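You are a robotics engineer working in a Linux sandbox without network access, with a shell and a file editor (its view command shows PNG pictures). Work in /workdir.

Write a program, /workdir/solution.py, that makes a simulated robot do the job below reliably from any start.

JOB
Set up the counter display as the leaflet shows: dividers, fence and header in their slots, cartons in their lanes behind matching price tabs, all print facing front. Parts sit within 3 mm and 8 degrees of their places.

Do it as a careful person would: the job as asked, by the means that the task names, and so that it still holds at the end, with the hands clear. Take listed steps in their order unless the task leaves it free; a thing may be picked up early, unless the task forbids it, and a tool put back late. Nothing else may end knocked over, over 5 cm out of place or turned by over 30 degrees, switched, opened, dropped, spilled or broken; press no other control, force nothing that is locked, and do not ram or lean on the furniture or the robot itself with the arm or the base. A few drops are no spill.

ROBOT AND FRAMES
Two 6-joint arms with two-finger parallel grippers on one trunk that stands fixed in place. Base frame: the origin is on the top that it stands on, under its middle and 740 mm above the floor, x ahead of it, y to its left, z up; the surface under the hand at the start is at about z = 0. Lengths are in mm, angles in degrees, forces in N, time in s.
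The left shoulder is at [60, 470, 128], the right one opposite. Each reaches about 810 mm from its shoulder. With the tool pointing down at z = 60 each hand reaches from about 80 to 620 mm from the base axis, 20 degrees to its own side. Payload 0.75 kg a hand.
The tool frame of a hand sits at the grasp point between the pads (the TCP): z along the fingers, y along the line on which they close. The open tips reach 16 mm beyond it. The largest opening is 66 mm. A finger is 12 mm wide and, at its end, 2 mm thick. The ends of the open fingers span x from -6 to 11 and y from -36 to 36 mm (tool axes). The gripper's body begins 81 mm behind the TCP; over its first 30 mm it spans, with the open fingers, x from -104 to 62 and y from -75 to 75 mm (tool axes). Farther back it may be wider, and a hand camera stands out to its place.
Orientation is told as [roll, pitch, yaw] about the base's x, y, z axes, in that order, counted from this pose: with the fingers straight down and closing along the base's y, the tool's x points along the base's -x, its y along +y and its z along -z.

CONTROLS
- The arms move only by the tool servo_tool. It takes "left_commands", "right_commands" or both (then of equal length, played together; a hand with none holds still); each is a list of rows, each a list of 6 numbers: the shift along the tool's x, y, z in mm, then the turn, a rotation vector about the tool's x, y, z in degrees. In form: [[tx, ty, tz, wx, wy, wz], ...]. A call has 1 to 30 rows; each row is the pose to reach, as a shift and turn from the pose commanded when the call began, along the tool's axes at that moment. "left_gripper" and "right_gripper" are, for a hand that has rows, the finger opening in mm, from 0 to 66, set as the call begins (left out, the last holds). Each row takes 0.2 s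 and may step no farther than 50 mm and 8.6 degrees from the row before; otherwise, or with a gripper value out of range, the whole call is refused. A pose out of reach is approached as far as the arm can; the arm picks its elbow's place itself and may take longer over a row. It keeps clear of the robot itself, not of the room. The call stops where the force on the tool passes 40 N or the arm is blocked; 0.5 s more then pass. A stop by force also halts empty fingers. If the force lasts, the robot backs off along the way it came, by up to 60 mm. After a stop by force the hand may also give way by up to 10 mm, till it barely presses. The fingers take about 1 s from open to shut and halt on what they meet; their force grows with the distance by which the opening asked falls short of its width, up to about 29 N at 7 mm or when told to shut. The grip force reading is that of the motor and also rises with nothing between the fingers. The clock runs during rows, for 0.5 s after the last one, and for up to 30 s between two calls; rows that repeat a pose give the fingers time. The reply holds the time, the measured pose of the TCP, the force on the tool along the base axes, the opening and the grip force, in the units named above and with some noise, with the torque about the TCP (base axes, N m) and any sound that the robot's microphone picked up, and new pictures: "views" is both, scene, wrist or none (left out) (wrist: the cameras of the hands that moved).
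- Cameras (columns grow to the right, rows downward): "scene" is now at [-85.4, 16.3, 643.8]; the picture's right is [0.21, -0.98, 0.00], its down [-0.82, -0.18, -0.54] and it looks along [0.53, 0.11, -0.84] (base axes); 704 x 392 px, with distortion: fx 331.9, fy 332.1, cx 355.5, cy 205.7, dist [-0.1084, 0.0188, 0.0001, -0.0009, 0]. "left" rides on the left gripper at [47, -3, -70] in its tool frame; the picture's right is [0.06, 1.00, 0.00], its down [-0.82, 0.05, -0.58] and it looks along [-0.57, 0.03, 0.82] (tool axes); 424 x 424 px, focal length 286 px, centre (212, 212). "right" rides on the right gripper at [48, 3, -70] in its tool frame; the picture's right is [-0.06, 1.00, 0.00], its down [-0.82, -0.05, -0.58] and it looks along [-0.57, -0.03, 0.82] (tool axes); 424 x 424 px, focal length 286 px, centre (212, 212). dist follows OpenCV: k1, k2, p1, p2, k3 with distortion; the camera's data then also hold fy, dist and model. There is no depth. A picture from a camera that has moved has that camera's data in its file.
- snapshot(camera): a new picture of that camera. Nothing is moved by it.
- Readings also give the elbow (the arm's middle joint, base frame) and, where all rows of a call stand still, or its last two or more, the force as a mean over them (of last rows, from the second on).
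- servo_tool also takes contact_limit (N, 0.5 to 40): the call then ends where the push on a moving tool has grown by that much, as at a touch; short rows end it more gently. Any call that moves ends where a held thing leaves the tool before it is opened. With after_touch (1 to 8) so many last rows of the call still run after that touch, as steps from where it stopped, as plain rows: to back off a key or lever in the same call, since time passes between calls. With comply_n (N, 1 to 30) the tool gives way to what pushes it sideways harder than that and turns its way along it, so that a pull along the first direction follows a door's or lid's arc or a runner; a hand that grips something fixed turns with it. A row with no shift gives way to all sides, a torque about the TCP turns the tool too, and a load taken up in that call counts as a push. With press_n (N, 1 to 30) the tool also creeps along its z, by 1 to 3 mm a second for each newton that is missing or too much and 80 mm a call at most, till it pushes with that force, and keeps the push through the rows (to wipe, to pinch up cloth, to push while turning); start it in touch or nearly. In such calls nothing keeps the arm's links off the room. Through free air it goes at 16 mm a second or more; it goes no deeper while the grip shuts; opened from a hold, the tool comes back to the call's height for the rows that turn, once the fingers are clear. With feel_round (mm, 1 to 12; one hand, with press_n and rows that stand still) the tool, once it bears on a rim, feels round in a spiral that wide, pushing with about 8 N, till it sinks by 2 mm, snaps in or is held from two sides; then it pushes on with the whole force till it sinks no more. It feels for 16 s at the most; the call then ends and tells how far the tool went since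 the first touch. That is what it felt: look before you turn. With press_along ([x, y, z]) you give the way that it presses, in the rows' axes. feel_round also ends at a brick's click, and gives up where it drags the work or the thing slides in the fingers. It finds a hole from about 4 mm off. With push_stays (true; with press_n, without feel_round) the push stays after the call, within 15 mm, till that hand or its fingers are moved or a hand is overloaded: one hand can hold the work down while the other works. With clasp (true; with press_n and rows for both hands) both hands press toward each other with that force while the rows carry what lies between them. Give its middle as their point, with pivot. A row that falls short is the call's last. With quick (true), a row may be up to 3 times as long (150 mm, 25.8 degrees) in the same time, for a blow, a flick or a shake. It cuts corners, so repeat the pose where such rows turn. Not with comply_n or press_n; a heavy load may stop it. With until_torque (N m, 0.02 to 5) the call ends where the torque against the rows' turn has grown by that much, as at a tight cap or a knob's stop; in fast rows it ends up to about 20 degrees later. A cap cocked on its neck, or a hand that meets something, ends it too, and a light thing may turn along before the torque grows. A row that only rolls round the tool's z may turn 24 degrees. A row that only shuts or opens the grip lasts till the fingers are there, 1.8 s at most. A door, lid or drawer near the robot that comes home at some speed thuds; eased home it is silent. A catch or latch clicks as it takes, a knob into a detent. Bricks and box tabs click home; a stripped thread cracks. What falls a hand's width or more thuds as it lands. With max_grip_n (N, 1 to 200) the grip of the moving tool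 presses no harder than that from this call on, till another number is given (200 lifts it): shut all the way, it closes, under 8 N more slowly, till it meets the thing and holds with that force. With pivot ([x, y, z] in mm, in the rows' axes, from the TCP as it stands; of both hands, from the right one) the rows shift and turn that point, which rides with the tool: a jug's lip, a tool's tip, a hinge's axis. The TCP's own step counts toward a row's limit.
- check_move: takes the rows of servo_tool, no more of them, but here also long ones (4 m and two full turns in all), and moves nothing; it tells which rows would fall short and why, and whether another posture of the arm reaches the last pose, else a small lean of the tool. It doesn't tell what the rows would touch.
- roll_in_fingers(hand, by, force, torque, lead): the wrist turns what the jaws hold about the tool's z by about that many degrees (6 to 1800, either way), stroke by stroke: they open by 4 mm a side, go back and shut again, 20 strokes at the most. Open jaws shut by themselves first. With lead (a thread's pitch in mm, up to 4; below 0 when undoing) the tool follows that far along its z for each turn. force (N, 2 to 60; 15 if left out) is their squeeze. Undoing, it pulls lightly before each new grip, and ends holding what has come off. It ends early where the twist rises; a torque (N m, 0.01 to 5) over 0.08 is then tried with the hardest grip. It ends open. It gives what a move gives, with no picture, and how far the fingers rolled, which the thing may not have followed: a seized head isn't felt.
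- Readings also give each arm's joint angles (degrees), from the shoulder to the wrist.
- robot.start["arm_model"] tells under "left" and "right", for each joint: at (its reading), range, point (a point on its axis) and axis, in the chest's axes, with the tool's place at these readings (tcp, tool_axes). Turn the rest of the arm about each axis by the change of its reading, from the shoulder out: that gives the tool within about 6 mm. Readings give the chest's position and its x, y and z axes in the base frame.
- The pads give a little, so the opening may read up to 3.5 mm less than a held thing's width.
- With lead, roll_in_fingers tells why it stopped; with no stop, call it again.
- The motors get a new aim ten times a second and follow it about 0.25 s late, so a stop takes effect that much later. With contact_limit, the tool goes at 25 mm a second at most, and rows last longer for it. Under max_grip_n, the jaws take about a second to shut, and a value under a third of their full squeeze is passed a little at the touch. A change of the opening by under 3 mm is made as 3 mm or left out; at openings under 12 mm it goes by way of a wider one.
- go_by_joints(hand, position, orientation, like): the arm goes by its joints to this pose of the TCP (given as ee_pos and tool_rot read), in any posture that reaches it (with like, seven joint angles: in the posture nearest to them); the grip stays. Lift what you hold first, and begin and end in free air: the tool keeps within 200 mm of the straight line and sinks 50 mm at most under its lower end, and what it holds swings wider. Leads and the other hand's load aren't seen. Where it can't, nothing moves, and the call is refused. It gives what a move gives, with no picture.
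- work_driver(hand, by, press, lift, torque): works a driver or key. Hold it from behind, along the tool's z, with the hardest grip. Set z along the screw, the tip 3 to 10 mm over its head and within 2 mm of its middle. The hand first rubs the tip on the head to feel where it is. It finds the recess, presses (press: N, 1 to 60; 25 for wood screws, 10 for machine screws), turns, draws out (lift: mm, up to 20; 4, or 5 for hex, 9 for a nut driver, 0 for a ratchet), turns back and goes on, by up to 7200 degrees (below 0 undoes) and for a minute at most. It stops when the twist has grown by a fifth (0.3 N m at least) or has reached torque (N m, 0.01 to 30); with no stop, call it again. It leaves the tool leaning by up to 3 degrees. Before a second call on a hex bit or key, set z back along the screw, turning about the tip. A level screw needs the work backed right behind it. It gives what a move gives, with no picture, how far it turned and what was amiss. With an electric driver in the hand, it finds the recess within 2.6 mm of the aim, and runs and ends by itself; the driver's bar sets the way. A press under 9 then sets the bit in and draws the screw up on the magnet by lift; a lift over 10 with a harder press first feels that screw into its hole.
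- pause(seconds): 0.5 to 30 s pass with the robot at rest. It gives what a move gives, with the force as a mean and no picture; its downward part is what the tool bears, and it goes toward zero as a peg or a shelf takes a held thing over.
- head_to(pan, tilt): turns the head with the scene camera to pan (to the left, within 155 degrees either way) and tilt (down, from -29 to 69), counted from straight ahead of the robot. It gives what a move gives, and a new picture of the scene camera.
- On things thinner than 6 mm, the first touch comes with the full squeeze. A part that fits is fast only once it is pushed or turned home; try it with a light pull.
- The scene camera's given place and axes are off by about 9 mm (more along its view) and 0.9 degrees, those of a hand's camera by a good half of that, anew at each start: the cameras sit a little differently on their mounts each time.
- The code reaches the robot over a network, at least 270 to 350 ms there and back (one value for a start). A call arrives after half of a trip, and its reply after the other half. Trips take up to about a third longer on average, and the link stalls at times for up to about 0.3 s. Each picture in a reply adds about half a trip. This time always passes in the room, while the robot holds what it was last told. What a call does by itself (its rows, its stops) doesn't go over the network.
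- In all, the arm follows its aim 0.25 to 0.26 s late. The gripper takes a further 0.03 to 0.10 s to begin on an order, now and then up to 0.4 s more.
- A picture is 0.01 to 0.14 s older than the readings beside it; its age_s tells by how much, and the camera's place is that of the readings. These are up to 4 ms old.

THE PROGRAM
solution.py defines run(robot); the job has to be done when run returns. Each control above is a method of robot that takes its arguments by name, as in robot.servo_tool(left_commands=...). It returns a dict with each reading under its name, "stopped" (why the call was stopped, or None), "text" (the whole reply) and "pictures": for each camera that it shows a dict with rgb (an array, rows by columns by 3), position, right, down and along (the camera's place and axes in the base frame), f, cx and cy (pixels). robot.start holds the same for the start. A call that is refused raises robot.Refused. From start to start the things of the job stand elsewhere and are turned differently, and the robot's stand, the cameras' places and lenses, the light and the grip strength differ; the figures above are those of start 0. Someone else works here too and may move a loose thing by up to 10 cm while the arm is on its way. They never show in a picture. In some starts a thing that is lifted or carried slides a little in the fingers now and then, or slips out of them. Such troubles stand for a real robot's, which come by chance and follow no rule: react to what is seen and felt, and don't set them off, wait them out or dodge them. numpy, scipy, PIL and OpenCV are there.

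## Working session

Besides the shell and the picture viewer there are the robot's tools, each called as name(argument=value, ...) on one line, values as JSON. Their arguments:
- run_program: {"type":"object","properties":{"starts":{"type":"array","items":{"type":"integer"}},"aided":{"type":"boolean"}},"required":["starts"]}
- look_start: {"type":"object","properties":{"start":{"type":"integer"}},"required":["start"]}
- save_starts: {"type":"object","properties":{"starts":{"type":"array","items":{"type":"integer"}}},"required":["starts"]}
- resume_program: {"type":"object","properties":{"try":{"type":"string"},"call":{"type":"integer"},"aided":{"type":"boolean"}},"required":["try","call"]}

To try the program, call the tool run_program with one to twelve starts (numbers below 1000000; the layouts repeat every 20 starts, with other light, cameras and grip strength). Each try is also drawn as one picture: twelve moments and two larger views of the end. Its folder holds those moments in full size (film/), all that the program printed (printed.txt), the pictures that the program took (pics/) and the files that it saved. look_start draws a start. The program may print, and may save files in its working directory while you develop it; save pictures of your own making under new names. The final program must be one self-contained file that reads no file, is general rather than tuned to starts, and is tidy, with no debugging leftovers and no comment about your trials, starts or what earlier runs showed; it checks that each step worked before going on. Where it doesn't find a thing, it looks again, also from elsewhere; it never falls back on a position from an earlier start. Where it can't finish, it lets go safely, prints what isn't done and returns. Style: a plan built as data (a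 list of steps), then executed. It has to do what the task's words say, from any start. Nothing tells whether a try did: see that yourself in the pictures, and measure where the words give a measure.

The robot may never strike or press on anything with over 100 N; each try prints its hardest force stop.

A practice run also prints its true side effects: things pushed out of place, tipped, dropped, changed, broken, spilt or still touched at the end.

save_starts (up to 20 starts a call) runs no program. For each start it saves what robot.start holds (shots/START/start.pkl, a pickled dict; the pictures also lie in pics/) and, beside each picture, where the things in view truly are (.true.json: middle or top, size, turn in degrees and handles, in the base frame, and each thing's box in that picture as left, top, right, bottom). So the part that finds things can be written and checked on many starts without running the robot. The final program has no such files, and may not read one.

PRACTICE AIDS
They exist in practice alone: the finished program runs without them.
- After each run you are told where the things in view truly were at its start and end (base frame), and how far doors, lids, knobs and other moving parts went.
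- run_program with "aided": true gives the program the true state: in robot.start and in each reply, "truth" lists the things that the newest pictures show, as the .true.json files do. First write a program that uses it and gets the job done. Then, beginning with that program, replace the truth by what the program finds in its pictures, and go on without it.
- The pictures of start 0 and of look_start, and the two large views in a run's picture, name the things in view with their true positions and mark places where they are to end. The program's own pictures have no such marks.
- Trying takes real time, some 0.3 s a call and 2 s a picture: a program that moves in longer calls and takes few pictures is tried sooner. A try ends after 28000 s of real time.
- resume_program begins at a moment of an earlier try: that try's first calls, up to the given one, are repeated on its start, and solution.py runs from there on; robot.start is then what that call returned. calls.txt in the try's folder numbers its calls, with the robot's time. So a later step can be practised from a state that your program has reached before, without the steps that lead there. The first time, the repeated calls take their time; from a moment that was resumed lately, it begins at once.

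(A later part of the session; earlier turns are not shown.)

run_program(starts=[100,121,132,133,103,105])

```text
start 100: the program ran to its end; ended at 901 s after 401 calls; force stops 0; side effects: none; picture: runs/014_start100/film.png
truly, at the start (base frame, mm): lane divider middle [320.0, -165.0, 30.0], turned 0.0 degrees; lane divider middle [320.0, -220.0, 30.0], turned 0.0 degrees; lane divider middle [320.0, -275.0, 30.0], turned 0.0 degrees; lane divider middle [320.0, -330.0, 30.0], turned 0.0 degrees; front fence middle [195.0, -250.0, 30.0], turned -90.0 degrees; header panel middle [441.0, -280.0, 82.0], turned -90.0 degrees; orange price tab middle [190.0, 345.0, 28.0], turned -90.0 degrees; peg carton middle [262.0, 350.0, 41.0], turned -87.0 degrees; peg carton middle [262.0, 262.0, 41.0], turned -92.0 degrees; peg carton middle [262.0, 174.0, 41.0], turned -89.0 degrees; teal price tab middle [190.0, 260.0, 28.0], turned -90.0 degrees; straw carton middle [422.0, 350.0, 60.0], turned -92.0 degrees; straw carton middle [422.0, 262.0, 60.0], turned -89.0 degrees; purple price tab middle [190.0, 175.0, 28.0], turned -90.0 degrees; tea light carton middle [340.0, 350.0, 41.0], turned -89.0 degrees; tea light carton middle [340.0, 262.0, 41.0], turned -87.0 degrees
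truly, at the end (base frame, mm): lane divider middle [295.0, 89.0, 36.0], turned 0.0 degrees; lane divider middle [296.0, 27.0, 36.0], turned 0.0 degrees; lane divider middle [295.0, -17.0, 36.0], turned 0.0 degrees; lane divider middle [296.0, -77.0, 36.0], turned 0.0 degrees; front fence middle [214.0, 6.0, 36.0], turned -90.0 degrees; header panel middle [440.0, -280.0, 82.0], turned -90.0 degrees; orange price tab middle [192.0, 58.0, 34.0], turned -90.0 degrees; peg carton middle [262.0, 350.0, 41.0], turned -87.0 degrees; peg carton middle [262.0, 262.0, 41.0], turned -92.0 degrees; peg carton middle [262.0, 174.0, 41.0], turned -89.0 degrees; teal price tab middle [192.0, 5.0, 34.0], turned -90.0 degrees; straw carton middle [422.0, 350.0, 60.0], turned -92.0 degrees; straw carton middle [422.0, 262.0, 60.0], turned -89.0 degrees; purple price tab middle [192.0, -48.0, 34.0], turned -90.0 degrees; tea light carton middle [340.0, 350.0, 41.0], turned -89.0 degrees; tea light carton middle [340.0, 262.0, 41.0], turned -87.0 degrees
the orange tab is not where it was; trying again
the orange tab is not where it was; trying again
the tea light carton slipped out of the fingers; trying again
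the tea light carton is not where it was; trying again
the tea light carton is not where it was; trying again
the tea light carton is not where it was; trying again
the tea light carton is not where it was; trying again
the tea light carton is not where it was; trying again
the tea light carton is not where it was; trying again
the tea light carton is not where it was; trying again
the tea light carton is not where it was; trying again
the tea light carton is not where it was; trying again
the tea light carton is not where it was; trying again
the tea light carton is not where it was; trying again
Not done: the tea light carton at x = 41.2, y = -52.5 in the tray.
Not done: the tea light carton at x = -41.2, y = -52.5 in the tray.
Not done: the tea light carton at x = 0, y = -52.5 in the tray.
Not done: the peg carton at x = 41.2, y = 52.5 in the tray.
Not done: the peg carton at x = -41.2, y = 52.5 in the tray.
Not done: the peg carton at x = 0, y = 52.5 in the tray.
Not done: the straw carton at x = 31.2, y = 0 in the tray.
Not done: the straw carton at x = -29.8, y = 0 in the tray.
Not done: the header at x = 82.3, y = 0 in the tray.
cpu 93 real 870

start 121: the program ran to its end; ended at 1662 s after 738 calls; force stops 0; side effects: none; picture: runs/014_start121/film.png
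truly, at the start (base frame, mm): lane divider middle [370.0, -215.0, 30.0], turned 0.0 degrees; lane divider middle [370.0, -270.0, 30.0], turned 0.0 degrees; lane divider middle [370.0, -325.0, 30.0], turned 0.0 degrees; lane divider middle [370.0, -380.0, 30.0], turned 0.0 degrees; front fence middle [245.0, -300.0, 30.0], turned -90.0 degrees; header panel middle [491.0, -330.0, 82.0], turned -90.0 degrees; orange price tab middle [240.0, 295.0, 28.0], turned -90.0 degrees; peg carton middle [312.0, 300.0, 41.0], turned -87.0 degrees; peg carton middle [312.0, 212.0, 41.0], turned -92.0 degrees; peg carton middle [312.0, 124.0, 41.0], turned -89.0 degrees; teal price tab middle [240.0, 210.0, 28.0], turned -90.0 degrees; straw carton middle [472.0, 300.0, 60.0], turned -92.0 degrees; straw carton middle [472.0, 212.0, 60.0], turned -89.0 degrees; purple price tab middle [240.0, 125.0, 28.0], turned -90.0 degrees; tea light carton middle [390.0, 300.0, 41.0], turned -89.0 degrees; tea light carton middle [390.0, 212.0, 41.0], turned -87.0 degrees
truly, at the end (base frame, mm): lane divider middle [346.0, 38.0, 36.0], turned 0.0 degrees; lane divider middle [346.0, -22.0, 36.0], turned 0.0 degrees; lane divider middle [345.0, -68.0, 36.0], turned 0.0 degrees; lane divider middle [346.0, -127.0, 36.0], turned 0.0 degrees; front fence middle [264.0, -44.0, 36.0], turned -90.0 degrees; header panel middle [490.0, -330.0, 82.0], turned -90.0 degrees; orange price tab middle [242.0, 8.0, 34.0], turned -90.0 degrees; peg carton middle [344.0, 8.0, 47.0], turned -90.0 degrees; peg carton middle [304.0, 8.0, 47.0], turned -90.0 degrees; peg carton middle [386.0, 8.0, 47.0], turned -90.0 degrees; teal price tab middle [243.0, -45.0, 34.0], turned -90.0 degrees; straw carton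 middle [315.0, -45.0, 66.0], turned -91.0 degrees; straw carton middle [376.0, -44.0, 66.0], turned -89.0 degrees; purple price tab middle [242.0, -97.0, 34.0], turned -90.0 degrees; tea light carton middle [344.0, -97.0, 47.0], turned -90.0 degrees; tea light carton middle [304.0, -98.0, 47.0], turned -90.0 degrees
the straw carton has shifted in the fingers; trying again
the straw carton is off its place; trying again
the header is not where it was; trying again
the header is not where it was; trying again
the header is not where it was; trying again
the header is not where it was; trying again
the header is not where it was; trying again
the header is not where it was; trying again
the header is not where it was; trying again
the header is not where it was; trying again
the header is not where it was; trying again
the header is not where it was; trying again
the header is not where it was; trying again
the header is not where it was; trying again
Not done: the header at x = 82.3, y = 0 in the tray.
cpu 117 real 1571

start 132: the program ran to its end; ended at 1907 s after 865 calls; force stops 0; side effects: none; picture: runs/014_start132/film.png
truly, at the start (base frame, mm): lane divider middle [370.0, -265.0, 30.0], turned 0.0 degrees; lane divider middle [370.0, -320.0, 30.0], turned 0.0 degrees; lane divider middle [370.0, -375.0, 30.0], turned 0.0 degrees; lane divider middle [370.0, -430.0, 30.0], turned 0.0 degrees; front fence middle [245.0, -350.0, 30.0], turned -90.0 degrees; header panel middle [493.0, -380.0, 82.0], turned -90.0 degrees; orange price tab middle [240.0, 245.0, 28.0], turned -90.0 degrees; peg carton middle [318.0, 259.0, 41.0], turned 95.0 degrees; peg carton middle [307.0, 176.0, 41.0], turned 10.0 degrees; peg carton middle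 [312.0, 74.0, 41.0], turned -89.0 degrees; teal price tab middle [240.0, 160.0, 28.0], turned -90.0 degrees; straw carton middle [472.0, 250.0, 60.0], turned -92.0 degrees; straw carton middle [472.0, 162.0, 60.0], turned -89.0 degrees; purple price tab middle [240.0, 75.0, 28.0], turned -90.0 degrees; tea light carton middle [390.0, 250.0, 41.0], turned -89.0 degrees; tea light carton middle [390.0, 162.0, 41.0], turned -87.0 degrees
truly, at the end (base frame, mm): lane divider middle [345.0, -13.0, 36.0], turned 0.0 degrees; lane divider middle [346.0, -72.0, 36.0], turned 0.0 degrees; lane divider middle [346.0, -117.0, 36.0], turned 0.0 degrees; lane divider middle [346.0, -177.0, 36.0], turned 0.0 degrees; front fence middle [256.0, -96.0, 34.0], turned -90.0 degrees; header panel middle [427.0, -94.0, 88.0], turned -90.0 degrees; orange price tab middle [242.0, -42.0, 34.0], turned -90.0 degrees; peg carton middle [344.0, -42.0, 47.0], turned -90.0 degrees; peg carton middle [304.0, -42.0, 47.0], turned -90.0 degrees; peg carton middle [385.0, -42.0, 47.0], turned -90.0 degrees; teal price tab middle [243.0, -95.0, 34.0], turned -90.0 degrees; straw carton middle [315.0, -93.0, 66.0], turned -90.0 degrees; straw carton middle [375.0, -94.0, 66.0], turned -90.0 degrees; purple price tab middle [243.0, -147.0, 34.0], turned -90.0 degrees; tea light carton middle [345.0, -147.0, 47.0], turned -90.0 degrees; tea light carton middle [304.0, -148.0, 47.0], turned -90.0 degrees
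the fence would not go in; trying again
the fence would not go in; trying again
the fence slipped out of the fingers; trying again
the tea light carton slipped out of the fingers; trying again
the header is off its place; trying again
the header is not where it was; trying again
the header is not where it was; trying again
the header is not where it was; trying again
the header is not where it was; trying again
the header is not where it was; trying again
the header is not where it was; trying again
the header is not where it was; trying again
the header is not where it was; trying again
the header is not where it was; trying again
the header is not where it was; trying again
the header is not where it was; trying again
Not done: the header at x = 82.3, y = 0 in the tray.
cpu 147 real 1952

start 133: the program ran to its end; ended at 1212 s after 581 calls; force stops 0; side effects: none; picture: runs/014_start133/film.png
truly, at the start (base frame, mm): lane divider middle [370.0, -165.0, 30.0], turned 0.0 degrees; lane divider middle [370.0, -220.0, 30.0], turned 0.0 degrees; lane divider middle [370.0, -275.0, 30.0], turned 0.0 degrees; lane divider middle [370.0, -330.0, 30.0], turned 0.0 degrees; front fence middle [245.0, -250.0, 30.0], turned -90.0 degrees; header panel middle [494.0, -280.0, 82.0], turned -90.0 degrees; orange price tab middle [240.0, 345.0, 28.0], turned -90.0 degrees; peg carton middle [312.0, 350.0, 41.0], turned -87.0 degrees; peg carton middle [312.0, 262.0, 41.0], turned -92.0 degrees; peg carton middle [312.0, 174.0, 41.0], turned -89.0 degrees; teal price tab middle [240.0, 260.0, 28.0], turned -90.0 degrees; straw carton middle [472.0, 350.0, 60.0], turned -92.0 degrees; straw carton middle [472.0, 262.0, 60.0], turned -89.0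 degrees; purple price tab middle [240.0, 175.0, 28.0], turned -90.0 degrees; tea light carton middle [382.0, 365.0, 41.0], turned 93.0 degrees; tea light carton middle [390.0, 262.0, 41.0], turned -87.0 degrees
truly, at the end (base frame, mm): lane divider middle [345.0, 88.0, 36.0], turned 0.0 degrees; lane divider middle [346.0, 28.0, 36.0], turned 0.0 degrees; lane divider middle [345.0, -18.0, 36.0], turned 0.0 degrees; lane divider middle [346.0, -77.0, 36.0], turned 0.0 degrees; front fence middle [264.0, 5.0, 36.0], turned -90.0 degrees; header panel middle [429.0, 12.0, 109.0], turned -91.0 degrees; orange price tab middle [242.0, 57.0, 34.0], turned -90.0 degrees; peg carton middle [344.0, 58.0, 47.0], turned -90.0 degrees; peg carton middle [304.0, 58.0, 47.0], turned -90.0 degrees; peg carton middle [386.0, 57.0, 47.0], turned -90.0 degrees; teal price tab middle [243.0, 5.0, 34.0], turned -90.0 degrees; straw carton middle [315.0, 6.0, 66.0], turned -89.0 degrees; straw carton middle [376.0, 6.0, 66.0], turned -89.0 degrees; purple price tab middle [242.0, -47.0, 34.0], turned -90.0 degrees; tea light carton middle [345.0, -47.0, 47.0], turned -90.0 degrees; tea light carton middle [304.0, -47.0, 47.0], turned -90.0 degrees
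the header slipped out of the fingers; trying again
the header is not where it was; trying again
no view of the header; trying again
no view of the header; trying again
no view of the header; trying again
no view of the header; trying again
no view of the header; trying again
no view of the header; trying again
no view of the header; trying again
no view of the header; trying again
no view of the header; trying again
no view of the header; trying again
Not done: the header at x = 82.3, y = 0 in the tray.
cpu 92 real 1195

start 103: the program ran to its end; ended at 1340 s after 646 calls; force stops 0; side effects: none; picture: runs/014_start103/film.png
truly, at the start (base frame, mm): lane divider middle [370.0, -215.0, 30.0], turned 0.0 degrees; lane divider middle [370.0, -270.0, 30.0], turned 0.0 degrees; lane divider middle [370.0, -325.0, 30.0], turned 0.0 degrees; lane divider middle [370.0, -380.0, 30.0], turned 0.0 degrees; front fence middle [245.0, -300.0, 30.0], turned -90.0 degrees; header panel middle [491.0, -330.0, 82.0], turned -90.0 degrees; orange price tab middle [240.0, 295.0, 28.0], turned -90.0 degrees; peg carton middle [312.0, 300.0, 41.0], turned -87.0 degrees; peg carton middle [312.0, 212.0, 41.0], turned -92.0 degrees; peg carton middle [292.0, 121.0, 41.0], turned 124.0 degrees; teal price tab middle [240.0, 210.0, 28.0], turned -90.0 degrees; straw carton middle [472.0, 300.0, 60.0], turned -92.0 degrees; straw carton middle [472.0, 212.0, 60.0], turned -89.0 degrees; purple price tab middle [240.0, 125.0, 28.0], turned -90.0 degrees; tea light carton middle [390.0, 300.0, 41.0], turned -89.0 degrees; tea light carton middle [390.0, 212.0, 41.0], turned -87.0 degrees
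truly, at the end (base frame, mm): lane divider middle [345.0, 38.0, 36.0], turned 0.0 degrees; lane divider middle [346.0, -22.0, 36.0], turned 0.0 degrees; lane divider middle [345.0, -67.0, 36.0], turned 0.0 degrees; lane divider middle [345.0, -128.0, 36.0], turned 0.0 degrees; front fence middle [264.0, -44.0, 36.0], turned -90.0 degrees; header panel middle [490.0, -330.0, 82.0], turned -90.0 degrees; orange price tab middle [242.0, 7.0, 34.0], turned -90.0 degrees; peg carton middle [345.0, 8.0, 47.0], turned -90.0 degrees; peg carton middle [304.0, 8.0, 47.0], turned -90.0 degrees; peg carton middle [386.0, 8.0, 47.0], turned -90.0 degrees; teal price tab middle [242.0, -45.0, 34.0], turned -90.0 degrees; straw carton middle [482.0, 375.0, 27.0], turned 90.0 degrees; straw carton middle [376.0, -44.0, 66.0], turned -90.0 degrees; purple price tab middle [241.0, -98.0, 34.0], turned -90.0 degrees; tea light carton middle [344.0, -97.0, 47.0], turned -89.0 degrees; tea light carton middle [304.0, -98.0, 47.0], turned -90.0 degrees
the straw carton is not where it was; trying again
the straw carton is not where it was; trying again
the straw carton is not where it was; trying again
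the straw carton is not where it was; trying again
the straw carton is not where it was; trying again
the straw carton is not where it was; trying again
the straw carton is not where it was; trying again
the straw carton is not where it was; trying again
the straw carton is not where it was; trying again
the straw carton is not where it was; trying again
the straw carton is not where it was; trying again
the straw carton is not where it was; trying again
Not done: the straw carton at x = -29.8, y = 0 in the tray.
Not done: the header at x = 82.3, y = 0 in the tray.
cpu 98 real 1274

start 105: the program ran to its end; ended at 2248 s after 1055 calls; force stops 0; side effects: none; picture: runs/014_start105/film.png
truly, at the start (base frame, mm): lane divider middle [370.0, -215.0, 30.0], turned 0.0 degrees; lane divider middle [370.0, -270.0, 30.0], turned 0.0 degrees; lane divider middle [370.0, -325.0, 30.0], turned 0.0 degrees; lane divider middle [370.0, -380.0, 30.0], turned 0.0 degrees; front fence middle [245.0, -300.0, 30.0], turned -90.0 degrees; header panel middle [491.0, -330.0, 82.0], turned -90.0 degrees; orange price tab middle [240.0, 295.0, 28.0], turned -90.0 degrees; peg carton middle [312.0, 300.0, 41.0], turned -87.0 degrees; peg carton middle [312.0, 212.0, 41.0], turned -92.0 degrees; peg carton middle [301.0, 126.0, 41.0], turned 29.0 degrees; teal price tab middle [240.0, 210.0, 28.0], turned -90.0 degrees; straw carton middle [472.0, 300.0, 60.0], turned -92.0 degrees; straw carton middle [472.0, 212.0, 60.0], turned -89.0 degrees; purple price tab middle [240.0, 125.0, 28.0], turned -90.0 degrees; tea light carton middle [390.0, 300.0, 41.0], turned -89.0 degrees; tea light carton middle [390.0, 212.0, 41.0], turned -87.0 degrees
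truly, at the end (base frame, mm): lane divider middle [344.0, 38.0, 36.0], turned 0.0 degrees; lane divider middle [345.0, -22.0, 36.0], turned 0.0 degrees; lane divider middle [345.0, -68.0, 36.0], turned 0.0 degrees; lane divider middle [345.0, -127.0, 36.0], turned 0.0 degrees; front fence middle [264.0, -44.0, 36.0], turned -90.0 degrees; header panel middle [489.0, -330.0, 82.0], turned -90.0 degrees; orange price tab middle [242.0, 7.0, 34.0], turned -90.0 degrees; peg carton middle [344.0, 9.0, 47.0], turned -90.0 degrees; peg carton middle [304.0, 9.0, 47.0], turned -90.0 degrees; peg carton middle [386.0, 8.0, 47.0], turned -90.0 degrees; teal price tab middle [241.0, -45.0, 34.0], turned -90.0 degrees; straw carton middle [334.0, -45.0, 66.0], turned -90.0 degrees; straw carton middle [431.0, -45.0, 60.0], turned -90.0 degrees; purple price tab middle [242.0, -98.0, 34.0], turned -90.0 degrees; tea light carton middle [344.0, -97.0, 47.0], turned -90.0 degrees; tea light carton middle [304.0, -97.0, 47.0], turned -90.0 degrees
the straw carton is off its place; trying again
the straw carton has shifted in the fingers; trying again
the straw carton is off its place; trying again
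the straw carton is off its place; trying again
the straw carton is off its place; trying again
the straw carton is off its place; trying again
the straw carton is off its place; trying again
the straw carton is off its place; trying again
a place is out of the right arm's reach; trying again
a place is out of the right arm's reach
the straw carton is off its place; trying again
the straw carton is off its place; trying again
the straw carton is off its place; trying again
the straw carton is off its place; trying again
Not done: the straw carton at x = -29.8, y = 0 in the tray.
Not done: the header at x = 82.3, y = 0 in the tray.
cpu 143 real 2243
```

```bash
cd /workdir/dev; for r in 100 132 133; do echo == $r; ./tr 14.$r 170 | grep -B7 -A3 'REPLY' | grep -v 'cam sight\|sight tray'; done
```

```text
== 100
[342 723s] print side 1.0
[342 723s] LEG tea light carton ('left', 'final', 25, 'yaw 180 tilt 30') cpu 62
[345 734s] #196 body locate tea light carton 1.0 102 moved [-0.0 0.0 -0.9 -0.0 -0.1 0.0] at [44.9 168.4 22.5 0.0 -0.2 -1.9]
[347 736s] #197 body locate tea light carton 1.0 122 moved [0.3 0.1 -0.4 0. 0.0 0.0] at [45.2 168.6 22.1 0.0 -0.2 -1.9]
[349 741s] settle left [0.7 0.2 0.1 0.1 0.1 -0.0]
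[351 744s] #198 body locate tea light carton P0.9 moved [-0.3 -0.5 1.2 -0. 0. 0.1] at [45.5 168.6 22.1 -0.1 -0.4 -1.6]
[352 747s] glide left [-0.0 1.7 -1.3 -0.1 -0.2 0.3] F [-0.2 0. -2.7]
[353 752s] REPLY {'stopped': 'stopped in row 12 (left hand): the held thing left the tool; the commanded pose is now the measured one', 'stopped in row 12 (left hand)': '
[353 752s] SETBACK the tea light carton slipped out of the fingers
[357 763s] #199 body tray_in tray 0.7 207 moved [-0.1 -0.2 -0. 0. 0. -0.0] at [288.2 6.0 17.6 0. 0. 0.0]
[357 763s] LEG tea light carton ('right', 'final', 19, 'yaw -0 tilt -10') cpu 64
== 132
[406 860s] #256 body locate tea light carton 0.9 93 moved [0.9 0.5 -0.6 -0.0 0.1 -1.5] at [44.4 169.5 22.7 -0.0 0.1 -1.8]
[406 860s] print side 1.0
[406 860s] LEG tea light carton ('left', array([160., 0., 29.]), 40, 'yaw -0 tilt -0') cpu 74
[408 862s] #257 body locate tea light carton 0.9 93 moved [0.2 0.0 -0.0 -0. -0.1 -0.0] at [44.7 169.6 22.6 -0.0 0. -1.8]
[410 864s] #258 body locate tea light carton 0.9 123 moved [-0.0 0.1 -0.1 0.0 -0.0 -0.1] at [44.6 169.7 22.4 -0.0 -0. -1.9]
[412 869s] settle left [-0.3 0.4 1.1 0.1 0.0 -0.0]
[414 872s] #259 body locate tea light carton P0.9 moved [0.7 -0.2 0.6 0. -0.0 -0.0] at [45.3 170.4 22.0 0.1 -0.0 -2.1]
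[415 875s] REPLY {'stopped': 'stopped in row 8 (left hand): the held thing left the tool; the commanded pose is now the measured one', 'stopped in row 8 (left hand)': 'th
[415 875s] SETBACK the tea light carton slipped out of the fingers
[419 884s] #260 body tray_in tray 0.8 233 moved [-0.1 0.2 0. -0. 0. 0.0] at [330.1 -95.7 17.6 -0. 0. 0.0]
[419 884s] LEG tea light carton ('left', array([160., 0., 29.]), 40, 'yaw -0 tilt -0') cpu 76
== 133
```

```bash
cd /workdir/dev; echo == 103;  ./tr 14.103 170 | grep 'straw\|SETB' | head -22; echo == 105; ./tr 14.105 170 | grep -A200 -m1 'LEG straw' | grep -v 'cam sight\|sight tray' | head -60
```

```text
== 103
[4 9s] #4 body add straw carton 0.8 30 moved [0.3 0.4 0. -0. 0. -1.6] at [123.4 342.6 41.9 -0. 0. -1.6]
[4 9s] #5 body add straw carton 0.4 17 moved [-1.8 -0.7 -0. -0. -0. -0.9] at [124.2 255.2 41.9 -0. -0. -0.9]
[551 1101s] LEG straw carton ('left', 'final', 20, 'yaw 180 tilt 38') cpu 83
[553 1105s] #243 body locate straw carton 0.7 108 moved [3.7 1.6 -0.2 -0.4 -0.4 1.8] at [128.3 256.9 41.6 -0.4 -0.4 0.8]
[553 1105s] LEG straw carton ('left', 'final', 20, 'yaw 180 tilt 38') cpu 84
[556 1116s] #244 body locate straw carton 0.7 84 moved [-0.6 -0.1 -0.1 0.1 -0.0 -0.0] at [127.6 256.8 41.5 -0.3 -0.5 0.8]
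[558 1118s] #245 body locate straw carton 0.9 134 moved [-0.1 -0.0 0.2 0.0 -0.1 -0.0] at [127.5 256.7 41.7 -0.3 -0.6 0.8]
[562 1126s] #246 body locate straw carton P0.9 moved [0.5 -0.2 1.8 -0. -0. 0.0] at [127.6 256.9 41.6 -0.3 -0.6 0.7]
[566 1135s] #248 body measure straw carton P0.9 moved [-0.0 -0.0 0.0 0.1 0.1 0.0] at [26.8 1.0 111.4 0.3 -0.2 0.2]
[571 1145s] #250 body measure straw carton P0.9 moved [0. -0.0 0.0 0.0 0.0 0.0] at [25.5 -0.0 102.5 0.0 0.0 0.1]
[576 1157s] #252 body measure straw carton P0.9 moved [-0. -0.0 0. 0.0 0.0 0.0] at [25.8 2.4 75.0 0.3 0.0 0.4]
[584 1169s] #254 body check straw carton P0.9 moved [0.1 -0.2 -0.5 -0.7 -0.4 0.1] at [31.3 -0.2 46.9 -0.7 -0.4 0.1]
[584 1169s] PLACED 14 straw carton [0.1 -0.2 -0.5 -0.7 -0.4 0.1]
[587 1181s] LEG straw carton ('left', 'final', 14, 'yaw -0 tilt -38') cpu 87
[589 1185s] #256 body locate straw carton 0.8 123 moved [4.8 2.5 0.0 -0.3 -0.2 -0.5] at [128.5 345.1 41.9 -0.3 -0.2 -2.1]
[589 1185s] LEG straw carton ('left', 'final', 14, 'yaw -0 tilt -38') cpu 88
[591 1189s] #257 body locate straw carton 0.9 163 moved [-0.1 0.4 0.2 0.1 0.2 -0.0] at [128.4 345.5 42.2 -0.1 -0.0 -2.2]
[593 1192s] #258 body locate straw carton 1.0 153 moved [0.1 0.3 -0.3 0.2 -0.2 0.1] at [128.6 345.8 41.9 0.0 -0.2 -2.0]
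[600 1204s] #259 body locate straw carton P-0.6 moved [-0.2 -0.3 -1.2 0. -0.0 -0.4] at [127.3 345.3 38.8 0.2 0.2 -2.6]
[600 1204s] FORGET straw carton [469.0 297.2 56.4] locate
[600 1204s] SETBACK the straw carton is not where it was
[603 1210s] #261 body add straw carton 0.2 8 moved [-6.3 3.8 -0. 0. -0. -0.6] at [96.9 395.1 29.9 0. -0. 79.3]
== 105
[517 1102s] LEG straw carton ('left', 'final', 18, 'yaw 180 tilt 38') cpu 90
[519 1107s] #253 body locate straw carton 0.7 96 moved [1.7 -0.9 -0.6 -0.4 -0.0 -0.2] at [127.4 257.1 41.2 -0.4 -0.0 0.9]
[519 1107s] print side 1.0
[519 1107s] LEG straw carton ('left', 'final', 18, 'yaw 180 tilt 38') cpu 91
[522 1118s] #254 body locate straw carton 0.9 105 moved [-0.1 0.4 -0.1 0.0 -0.1 -0.0] at [127.2 257.5 41.1 -0.3 -0.2 0.8]
[524 1120s] #255 body locate straw carton 0.8 128 moved [0.0 -0.1 -0.2 0.0 -0.1 -0.0] at [127.3 257.3 40.9 -0.3 -0.3 0.8]
[526 1125s] settle left [0.4 0.2 -0.1 0.1 -0.3 0.0]
[528 1129s] #256 body locate straw carton P0.9 moved [0.4 -0.0 1.1 -0. -0. -0.1] at [126.8 257.3 40.4 -0.3 0.0 0.8]
[529 1132s] glide left [0.0 -0.0 -1.9 0.1 0.5 -0.1] F [1.6 -1.3 -2.9]
[532 1138s] #258 body measure straw carton P0.9 moved [-0.0 -0.0 0.0 0.1 0.1 0.0] at [25.0 -0.6 115.2 0.4 -0.1 -0.1]
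[535 1143s] settle left [-0.4 0.2 -1.7 0.0 0.0 0.0]
[536 1149s] feel left [0.2 0.8 -0.7 0.3 -0.1 0.1] F [0.2 0.1 1.]
[537 1149s] #260 body measure straw carton P0.9 moved [0. -0.0 0.0 0.0 0.0 0.0] at [25.3 1.0 98.8 0.4 -0.2 0.0]
[539 1153s] settle left [0.4 0.1 -1.2 0.1 -0.1 -0.1]
[540 1159s] feel left [0.4 0.1 4.1 0.0 -0.1 0.1] F [0.1 0. 1.1]
[541 1159s] #262 body measure straw carton P0.9 moved [-0. -0.0 0. 0.0 0.0 0.0] at [25.5 0.3 81.2 0.1 -0.3 0.1]
[545 1166s] settle left [0.0 -0.2 0.8 0.1 -0.1 -0.2]
[546 1168s] glide left [-0.0 -0.5 -0.3 -0.1 -0.0 -0.4] F [0. -1. 3.]
[548 1172s] glide left [-0.1 -0.8 -4.9 0.1 0.2 -0.0] F [0.3 -1.7 -2.]
[549 1172s] #264 body check straw carton P0.9 moved [-2.6 0.0 -0.2 0.3 2.5 -0.3] at [28.5 0.0 47.2 0.3 2.5 -0.3]
[549 1172s] SETBACK the straw carton is off its place
[553 1185s] #265 body tray_in tray 0.8 154 moved [-0.6 0.4 0. 0. 0. -0.] at [341.9 -36.1 17.6 0. 0. -0.0]
[553 1185s] LEG straw carton ('right', 'final', 3, 'yaw -0 tilt -10') cpu 94
[555 1190s] #266 body locate straw carton P0.6 moved [1.6 -0.1 0.7 -0.2 -1.7 -0.1] at [30.2 -0.1 47.9 0.0 0.8 -0.4]
[557 1192s] #267 body locate straw carton P0.8 moved [-0.4 0.0 -0.0 -0.0 -0.0 -0.0] at [29.8 -0.1 47.8 0.0 0.8 -0.5]
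[559 1198s] settle right [-0.8 -0.1 0.1 0.1 0.1 0.1]
[561 1201s] #268 body locate straw carton P0.9 moved [-0.6 -0.3 2.7 0.0 -0.0 -0.3] at [30.6 -1.1 47.7 -0.1 0.4 -0.5]
[562 1204s] glide right [0.6 -0.1 -4.9 -0.3 0.0 -0.1] F [1.3 0.6 -1.9]
[565 1207s] #270 body measure straw carton P1.0 moved [0. 0.0 -0. -0.0 0.0 -0.0] at [26.0 -0.0 112.3 -0.2 -0.0 0.0]
[568 1211s] settle right [-0.7 -0.0 -0.3 0.1 0.0 0.0]
[569 1218s] feel right [-0.3 -0.1 -0.3 -0.1 0.1 0.1] F [-0.5 -0.5 1.3]
[570 1218s] #272 body measure straw carton P1.0 moved [-0. -0. 0. 0.0 -0.0 0.0] at [24.6 -0.2 99.1 -0.1 0.1 0.2]
[573 1223s] settle right [0.1 -0.0 1.0 0.0 -0.1 0.0]
[575 1232s] feel right [-0.3 -0.2 -0.3 -0.2 0.0 0.1] F [-0.5 0.6 0.7]
[576 1232s] #274 body measure straw carton P1.0 moved [-0. 0.0 0. -0.0 0. -0.0] at [24.7 -0.4 77.0 -0.2 0.1 0.1]
[580 1239s] settle right [-0.8 -0.1 -2.4 -0.0 0.1 0.0]
[581 1240s] glide right [0.4 0.4 -0.0 0.2 -0.1 0.1] F [0.2 2.2 4.5]
[583 1244s] glide right [-0.1 0.0 -0.8 0.0 -0.0 -0.] F [-0.3 1.5 -1.8]
[584 1244s] #276 body check straw carton P0.9 moved [-1.4 0.3 -0.1 -0.6 1.6 -0.1] at [29.7 0.3 47.3 -0.6 1.6 -0.1]
[584 1244s] PLACED 14 straw carton [-1.4 0.3 -0.1 -0.6 1.6 -0.1]
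[586 1249s] #277 body tray_in tray 0.8 162 moved [-0.5 0.4 0. 0. -0. -0.0] at [342.0 -36.1 17.6 0. -0. -0.0]
[586 1249s] LEG straw carton ('left', 'final', 12, 'yaw -0 tilt -38') cpu 97
[588 1254s] #278 body locate straw carton 0.7 103 moved [1.6 -0.7 -0.5 -0.4 0.0 -0.4] at [126.9 345.2 41.3 -0.4 0.0 -1.9]
[588 1254s] print side 1.0
[588 1254s] LEG straw carton ('left', 'final', 12, 'yaw -0 tilt -38') cpu 98
[590 1257s] #279 body locate straw carton 0.9 144 moved [1.3 0.3 -0.0 0.2 -0.1 -0.1] at [128.2 345.5 41.2 -0.1 -0.1 -2.0]
[592 1260s] #280 body locate straw carton 1.0 156 moved [-0.6 0.2 -0.3 0.1 -0.0 0.] at [127.6 345.8 40.9 -0.0 -0.1 -2.0]
[595 1267s] settle left [-0.2 0.0 0.0 0.0 0.2 0.1]
[597 1271s] #281 body locate straw carton P0.8 moved [0.8 -0.0 0.3 0.0 0.0 0.0] at [129.0 346.0 42. 0.0 -0.7 -1.8]
[598 1274s] glide left [0.3 0.9 -1.3 0.2 -0.3 -0.0] F [1.4 0. -3.3]
[601 1280s] #283 body measure straw carton P1.0 moved [-0.0 0. 0. -0.0 0.0 0.0] at [-36.1 -0.0 147.2 0.8 -0.6 0.0]
[604 1284s] settle left [-0.0 -0.3 -0.9 -0.2 0.2 -0.0]
[605 1291s] feel left [-0.4 0.4 1.5 -0.3 0.1 0.2] F [1.1 -6.6 1.4]
[606 1291s] #285 body measure straw carton P1.0 moved [0.0 0. -0.0 0.0 -0.0 0.] at [-37.4 0.2 138.3 -0.3 0.1 0.1]
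[610 1299s] settle left [0.7 0.2 -0.0 0.1 -0.0 0.0]
[611 1306s] feel left [-0.5 0.4 -1.8 0.3 0.1 -0.1] F [0. 3.3 -0.4]
[612 1306s] #287 body measure straw carton P1.0 moved [-0.0 -0. 0.0 -0.0 -0. -0.0] at [-35.7 0.3 75.7 0.2 0.1 -0.2]
[616 1312s] settle left [0.4 -0.3 -0.2 -0.1 -0.2 0.1]
[617 1319s] feel left [4.2 1.0 3.0 -0.1 -0.8 0.2] F [1.6 -0.8 4.]
[618 1319s] #289 body measure straw carton P-0.4 moved [9.8 -0.9 -9.6 -0.1 1.2 -0.9] at [-39.4 0.1 60.0 -0.5 0.6 1.0]
```

```bash
cd /workdir && ls && wc -l src/*.py && cat build.sh && cat src/a_job.py
```

```text
build.sh
dev
pics
runs
shots
solution.py
src
start0
  122 src/a_job.py
  129 src/b_shapes.py
  223 src/c_vision.py
  169 src/d_find.py
  281 src/e_arm.py
  595 src/f_work.py
   81 src/z_dev.py
 1600 total
#!/bin/bash
# build.sh [final] [extra python]
cd /workdir
if [ "$1" = final ]; then cat src/[a-y]_*.py > solution.py; else cat src/[a-z]_*.py > solution.py; echo "$1" >> solution.py; fi
python -c "import ast;ast.parse(open('solution.py').read())" && wc -l solution.py
"""Sets up the counter display that the leaflet shows, with two arms.

Everything in the room is modelled as boxes. The head camera finds the tray and the loose parts; each arm then
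learns its own errors from pictures of the tray. A part is looked at closely before it is gripped, measured again
in the hand over its place while the other hand's camera watches, eased in by feel, and checked when it stands free.

Lengths are in mm and angles in degrees. A pose is a 4 x 4 matrix, in the base frame unless said otherwise.
"""
import itertools
from collections import Counter, namedtuple
from contextlib import suppress
from functools import cached_property, lru_cache

import cv2
import numpy as np
from numpy.linalg import inv, norm
from scipy import ndimage
from scipy.spatial.transform import Rotation

# ------------------------------------------------------------------------------------------------------- the job

# A part's own frame is in its middle; its print faces -x and z is up. Bite is how far down the fingers take it.
Kind = namedtuple('Kind', 'name size colour bite')
DIVIDER = Kind('divider', (3, 143, 36), 'white', 22)
FENCE = Kind('fence', (3, 196, 36), 'red', 18)
HEADER = Kind('header', (3, 196, 140), 'yellow', 27)
ORANGE_TAB = Kind('orange tab', (3, 38, 32), 'orange', 16)
TEAL_TAB = Kind('teal tab', (3, 38, 32), 'teal', 16)
PURPLE_TAB = Kind('purple tab', (3, 38, 32), 'purple', 16)
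PEGS = Kind('peg carton', (39, 54, 58), 'orange', 17)
STRAWS = Kind('straw carton', (59, 39, 95), 'teal', 24)
LIGHTS = Kind('tea light carton', (39, 54, 58), 'purple', 17)

# A step puts one part at x, y and yaw in the tray's frame. Its gates are the rims that the part has to pass on
# the way down: the rim's height over the tray's floor, and how far along x the part keeps off its place there.
Step = namedtuple('Step', 'kind x y yaw gates')
COMB, FENCE_POST, HEADER_POST, CLIP, LANE, ROW = 13.7, 20.0, 40.0, 12.7, 36.0, 58.0
# The cartons at the ends of a lane go in first and close to its ends, which leaves the last one the most room.
ROW_OF_THREE = ((41.2, ((LANE, -6),)), (-41.2, ((LANE, 6),)), (0, ((ROW, 0), (LANE, 0))))
PLAN = [
    *[Step(DIVIDER, 0, y, 90, ((COMB, 0),)) for y in (82.5, 22.5, -22.5, -82.5)],
    Step(FENCE, -81.25, 0, 0, ((FENCE_POST, 0),)),
    Step(PURPLE_TAB, -103.3, -52.5, 0, ((CLIP, 0),)),
    Step(TEAL_TAB, -103.3, 0, 0, ((CLIP, 0),)),
    Step(ORANGE_TAB, -103.3, 52.5, 0, ((CLIP, 0),)),
    *[Step(LIGHTS, x, -52.5, 0, gates) for x, gates in ROW_OF_THREE],
    *[Step(PEGS, x, 52.5, 0, gates) for x, gates in ROW_OF_THREE],
    Step(STRAWS, 31.2, 0, 0, ((ROW, -6), (LANE, -6))),
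    Step(STRAWS, -29.8, 0, 0, ((STRAWS.size[2], -7), (LANE, -5), (COMB, 0))),
    Step(HEADER, 82.3, 0, 0, ((HEADER_POST, 0),)),
]


class Setback(Exception):
    """Something did not go as planned; the step is tried again from a fresh look."""


class Slip(Setback):
    """A part has left the fingers."""

    def __init__(self, part):
        super().__init__(f'the {part.kind.name} slipped out of the fingers')
        self.part = part


# --------------------------------------------------------------------------------------------------------- poses

def shift(x, y, z):
    T = np.eye(4)
    T[:3, 3] = x, y, z
    return T


def turn(axis, angle):
    """Turn about the axis 'x', 'y' or 'z'."""
    i, j = {'x': (1, 2), 'y': (2, 0), 'z': (0, 1)}[axis]
    T = np.eye(4)
    T[i, i] = T[j, j] = np.cos(np.radians(angle))
    T[j, i] = np.sin(np.radians(angle))
    T[i, j] = -T[j, i]
    return T


def motion(numbers):
    """The pose for a shift and a rotation vector, or the poses for rows of them."""
    numbers = np.asarray(numbers, float)
    T = np.tile(np.eye(4), numbers.shape[:-1] + (1, 1))
    T[..., :3, 3] = numbers[..., :3]
    T[..., :3, :3] = Rotation.from_rotvec(numbers[..., 3:], degrees=True).as_matrix()
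    return T


def six(T):
    """Shift and rotation vector of a pose."""
    return np.r_[T[:3, 3], Rotation.from_matrix(T[:3, :3]).as_rotvec(degrees=True)]


def apply(T, points):
    return points @ T[:3, :3].T + T[:3, 3]


def apart(A, B):
    """Distance and angle between two poses."""
    d = six(inv(A) @ B)
    return norm(d[:3]), norm(d[3:])


def up(T, height):
    return shift(0, 0, height) @ T


def turn_of(T):
    """A pose without its shift."""
    return shift(*-T[:3, 3]) @ T


def grid(*ranges):
    """All combinations of values; each range is (reach to either side, step), or 0 for none."""
    axes = [np.arange(-(r[0] // r[1]), r[0] // r[1] + 1) * r[1] if r else [0] for r in ranges]
    return np.stack(np.meshgrid(*axes, indexing='ij'), -1).reshape(-1, len(ranges))
```

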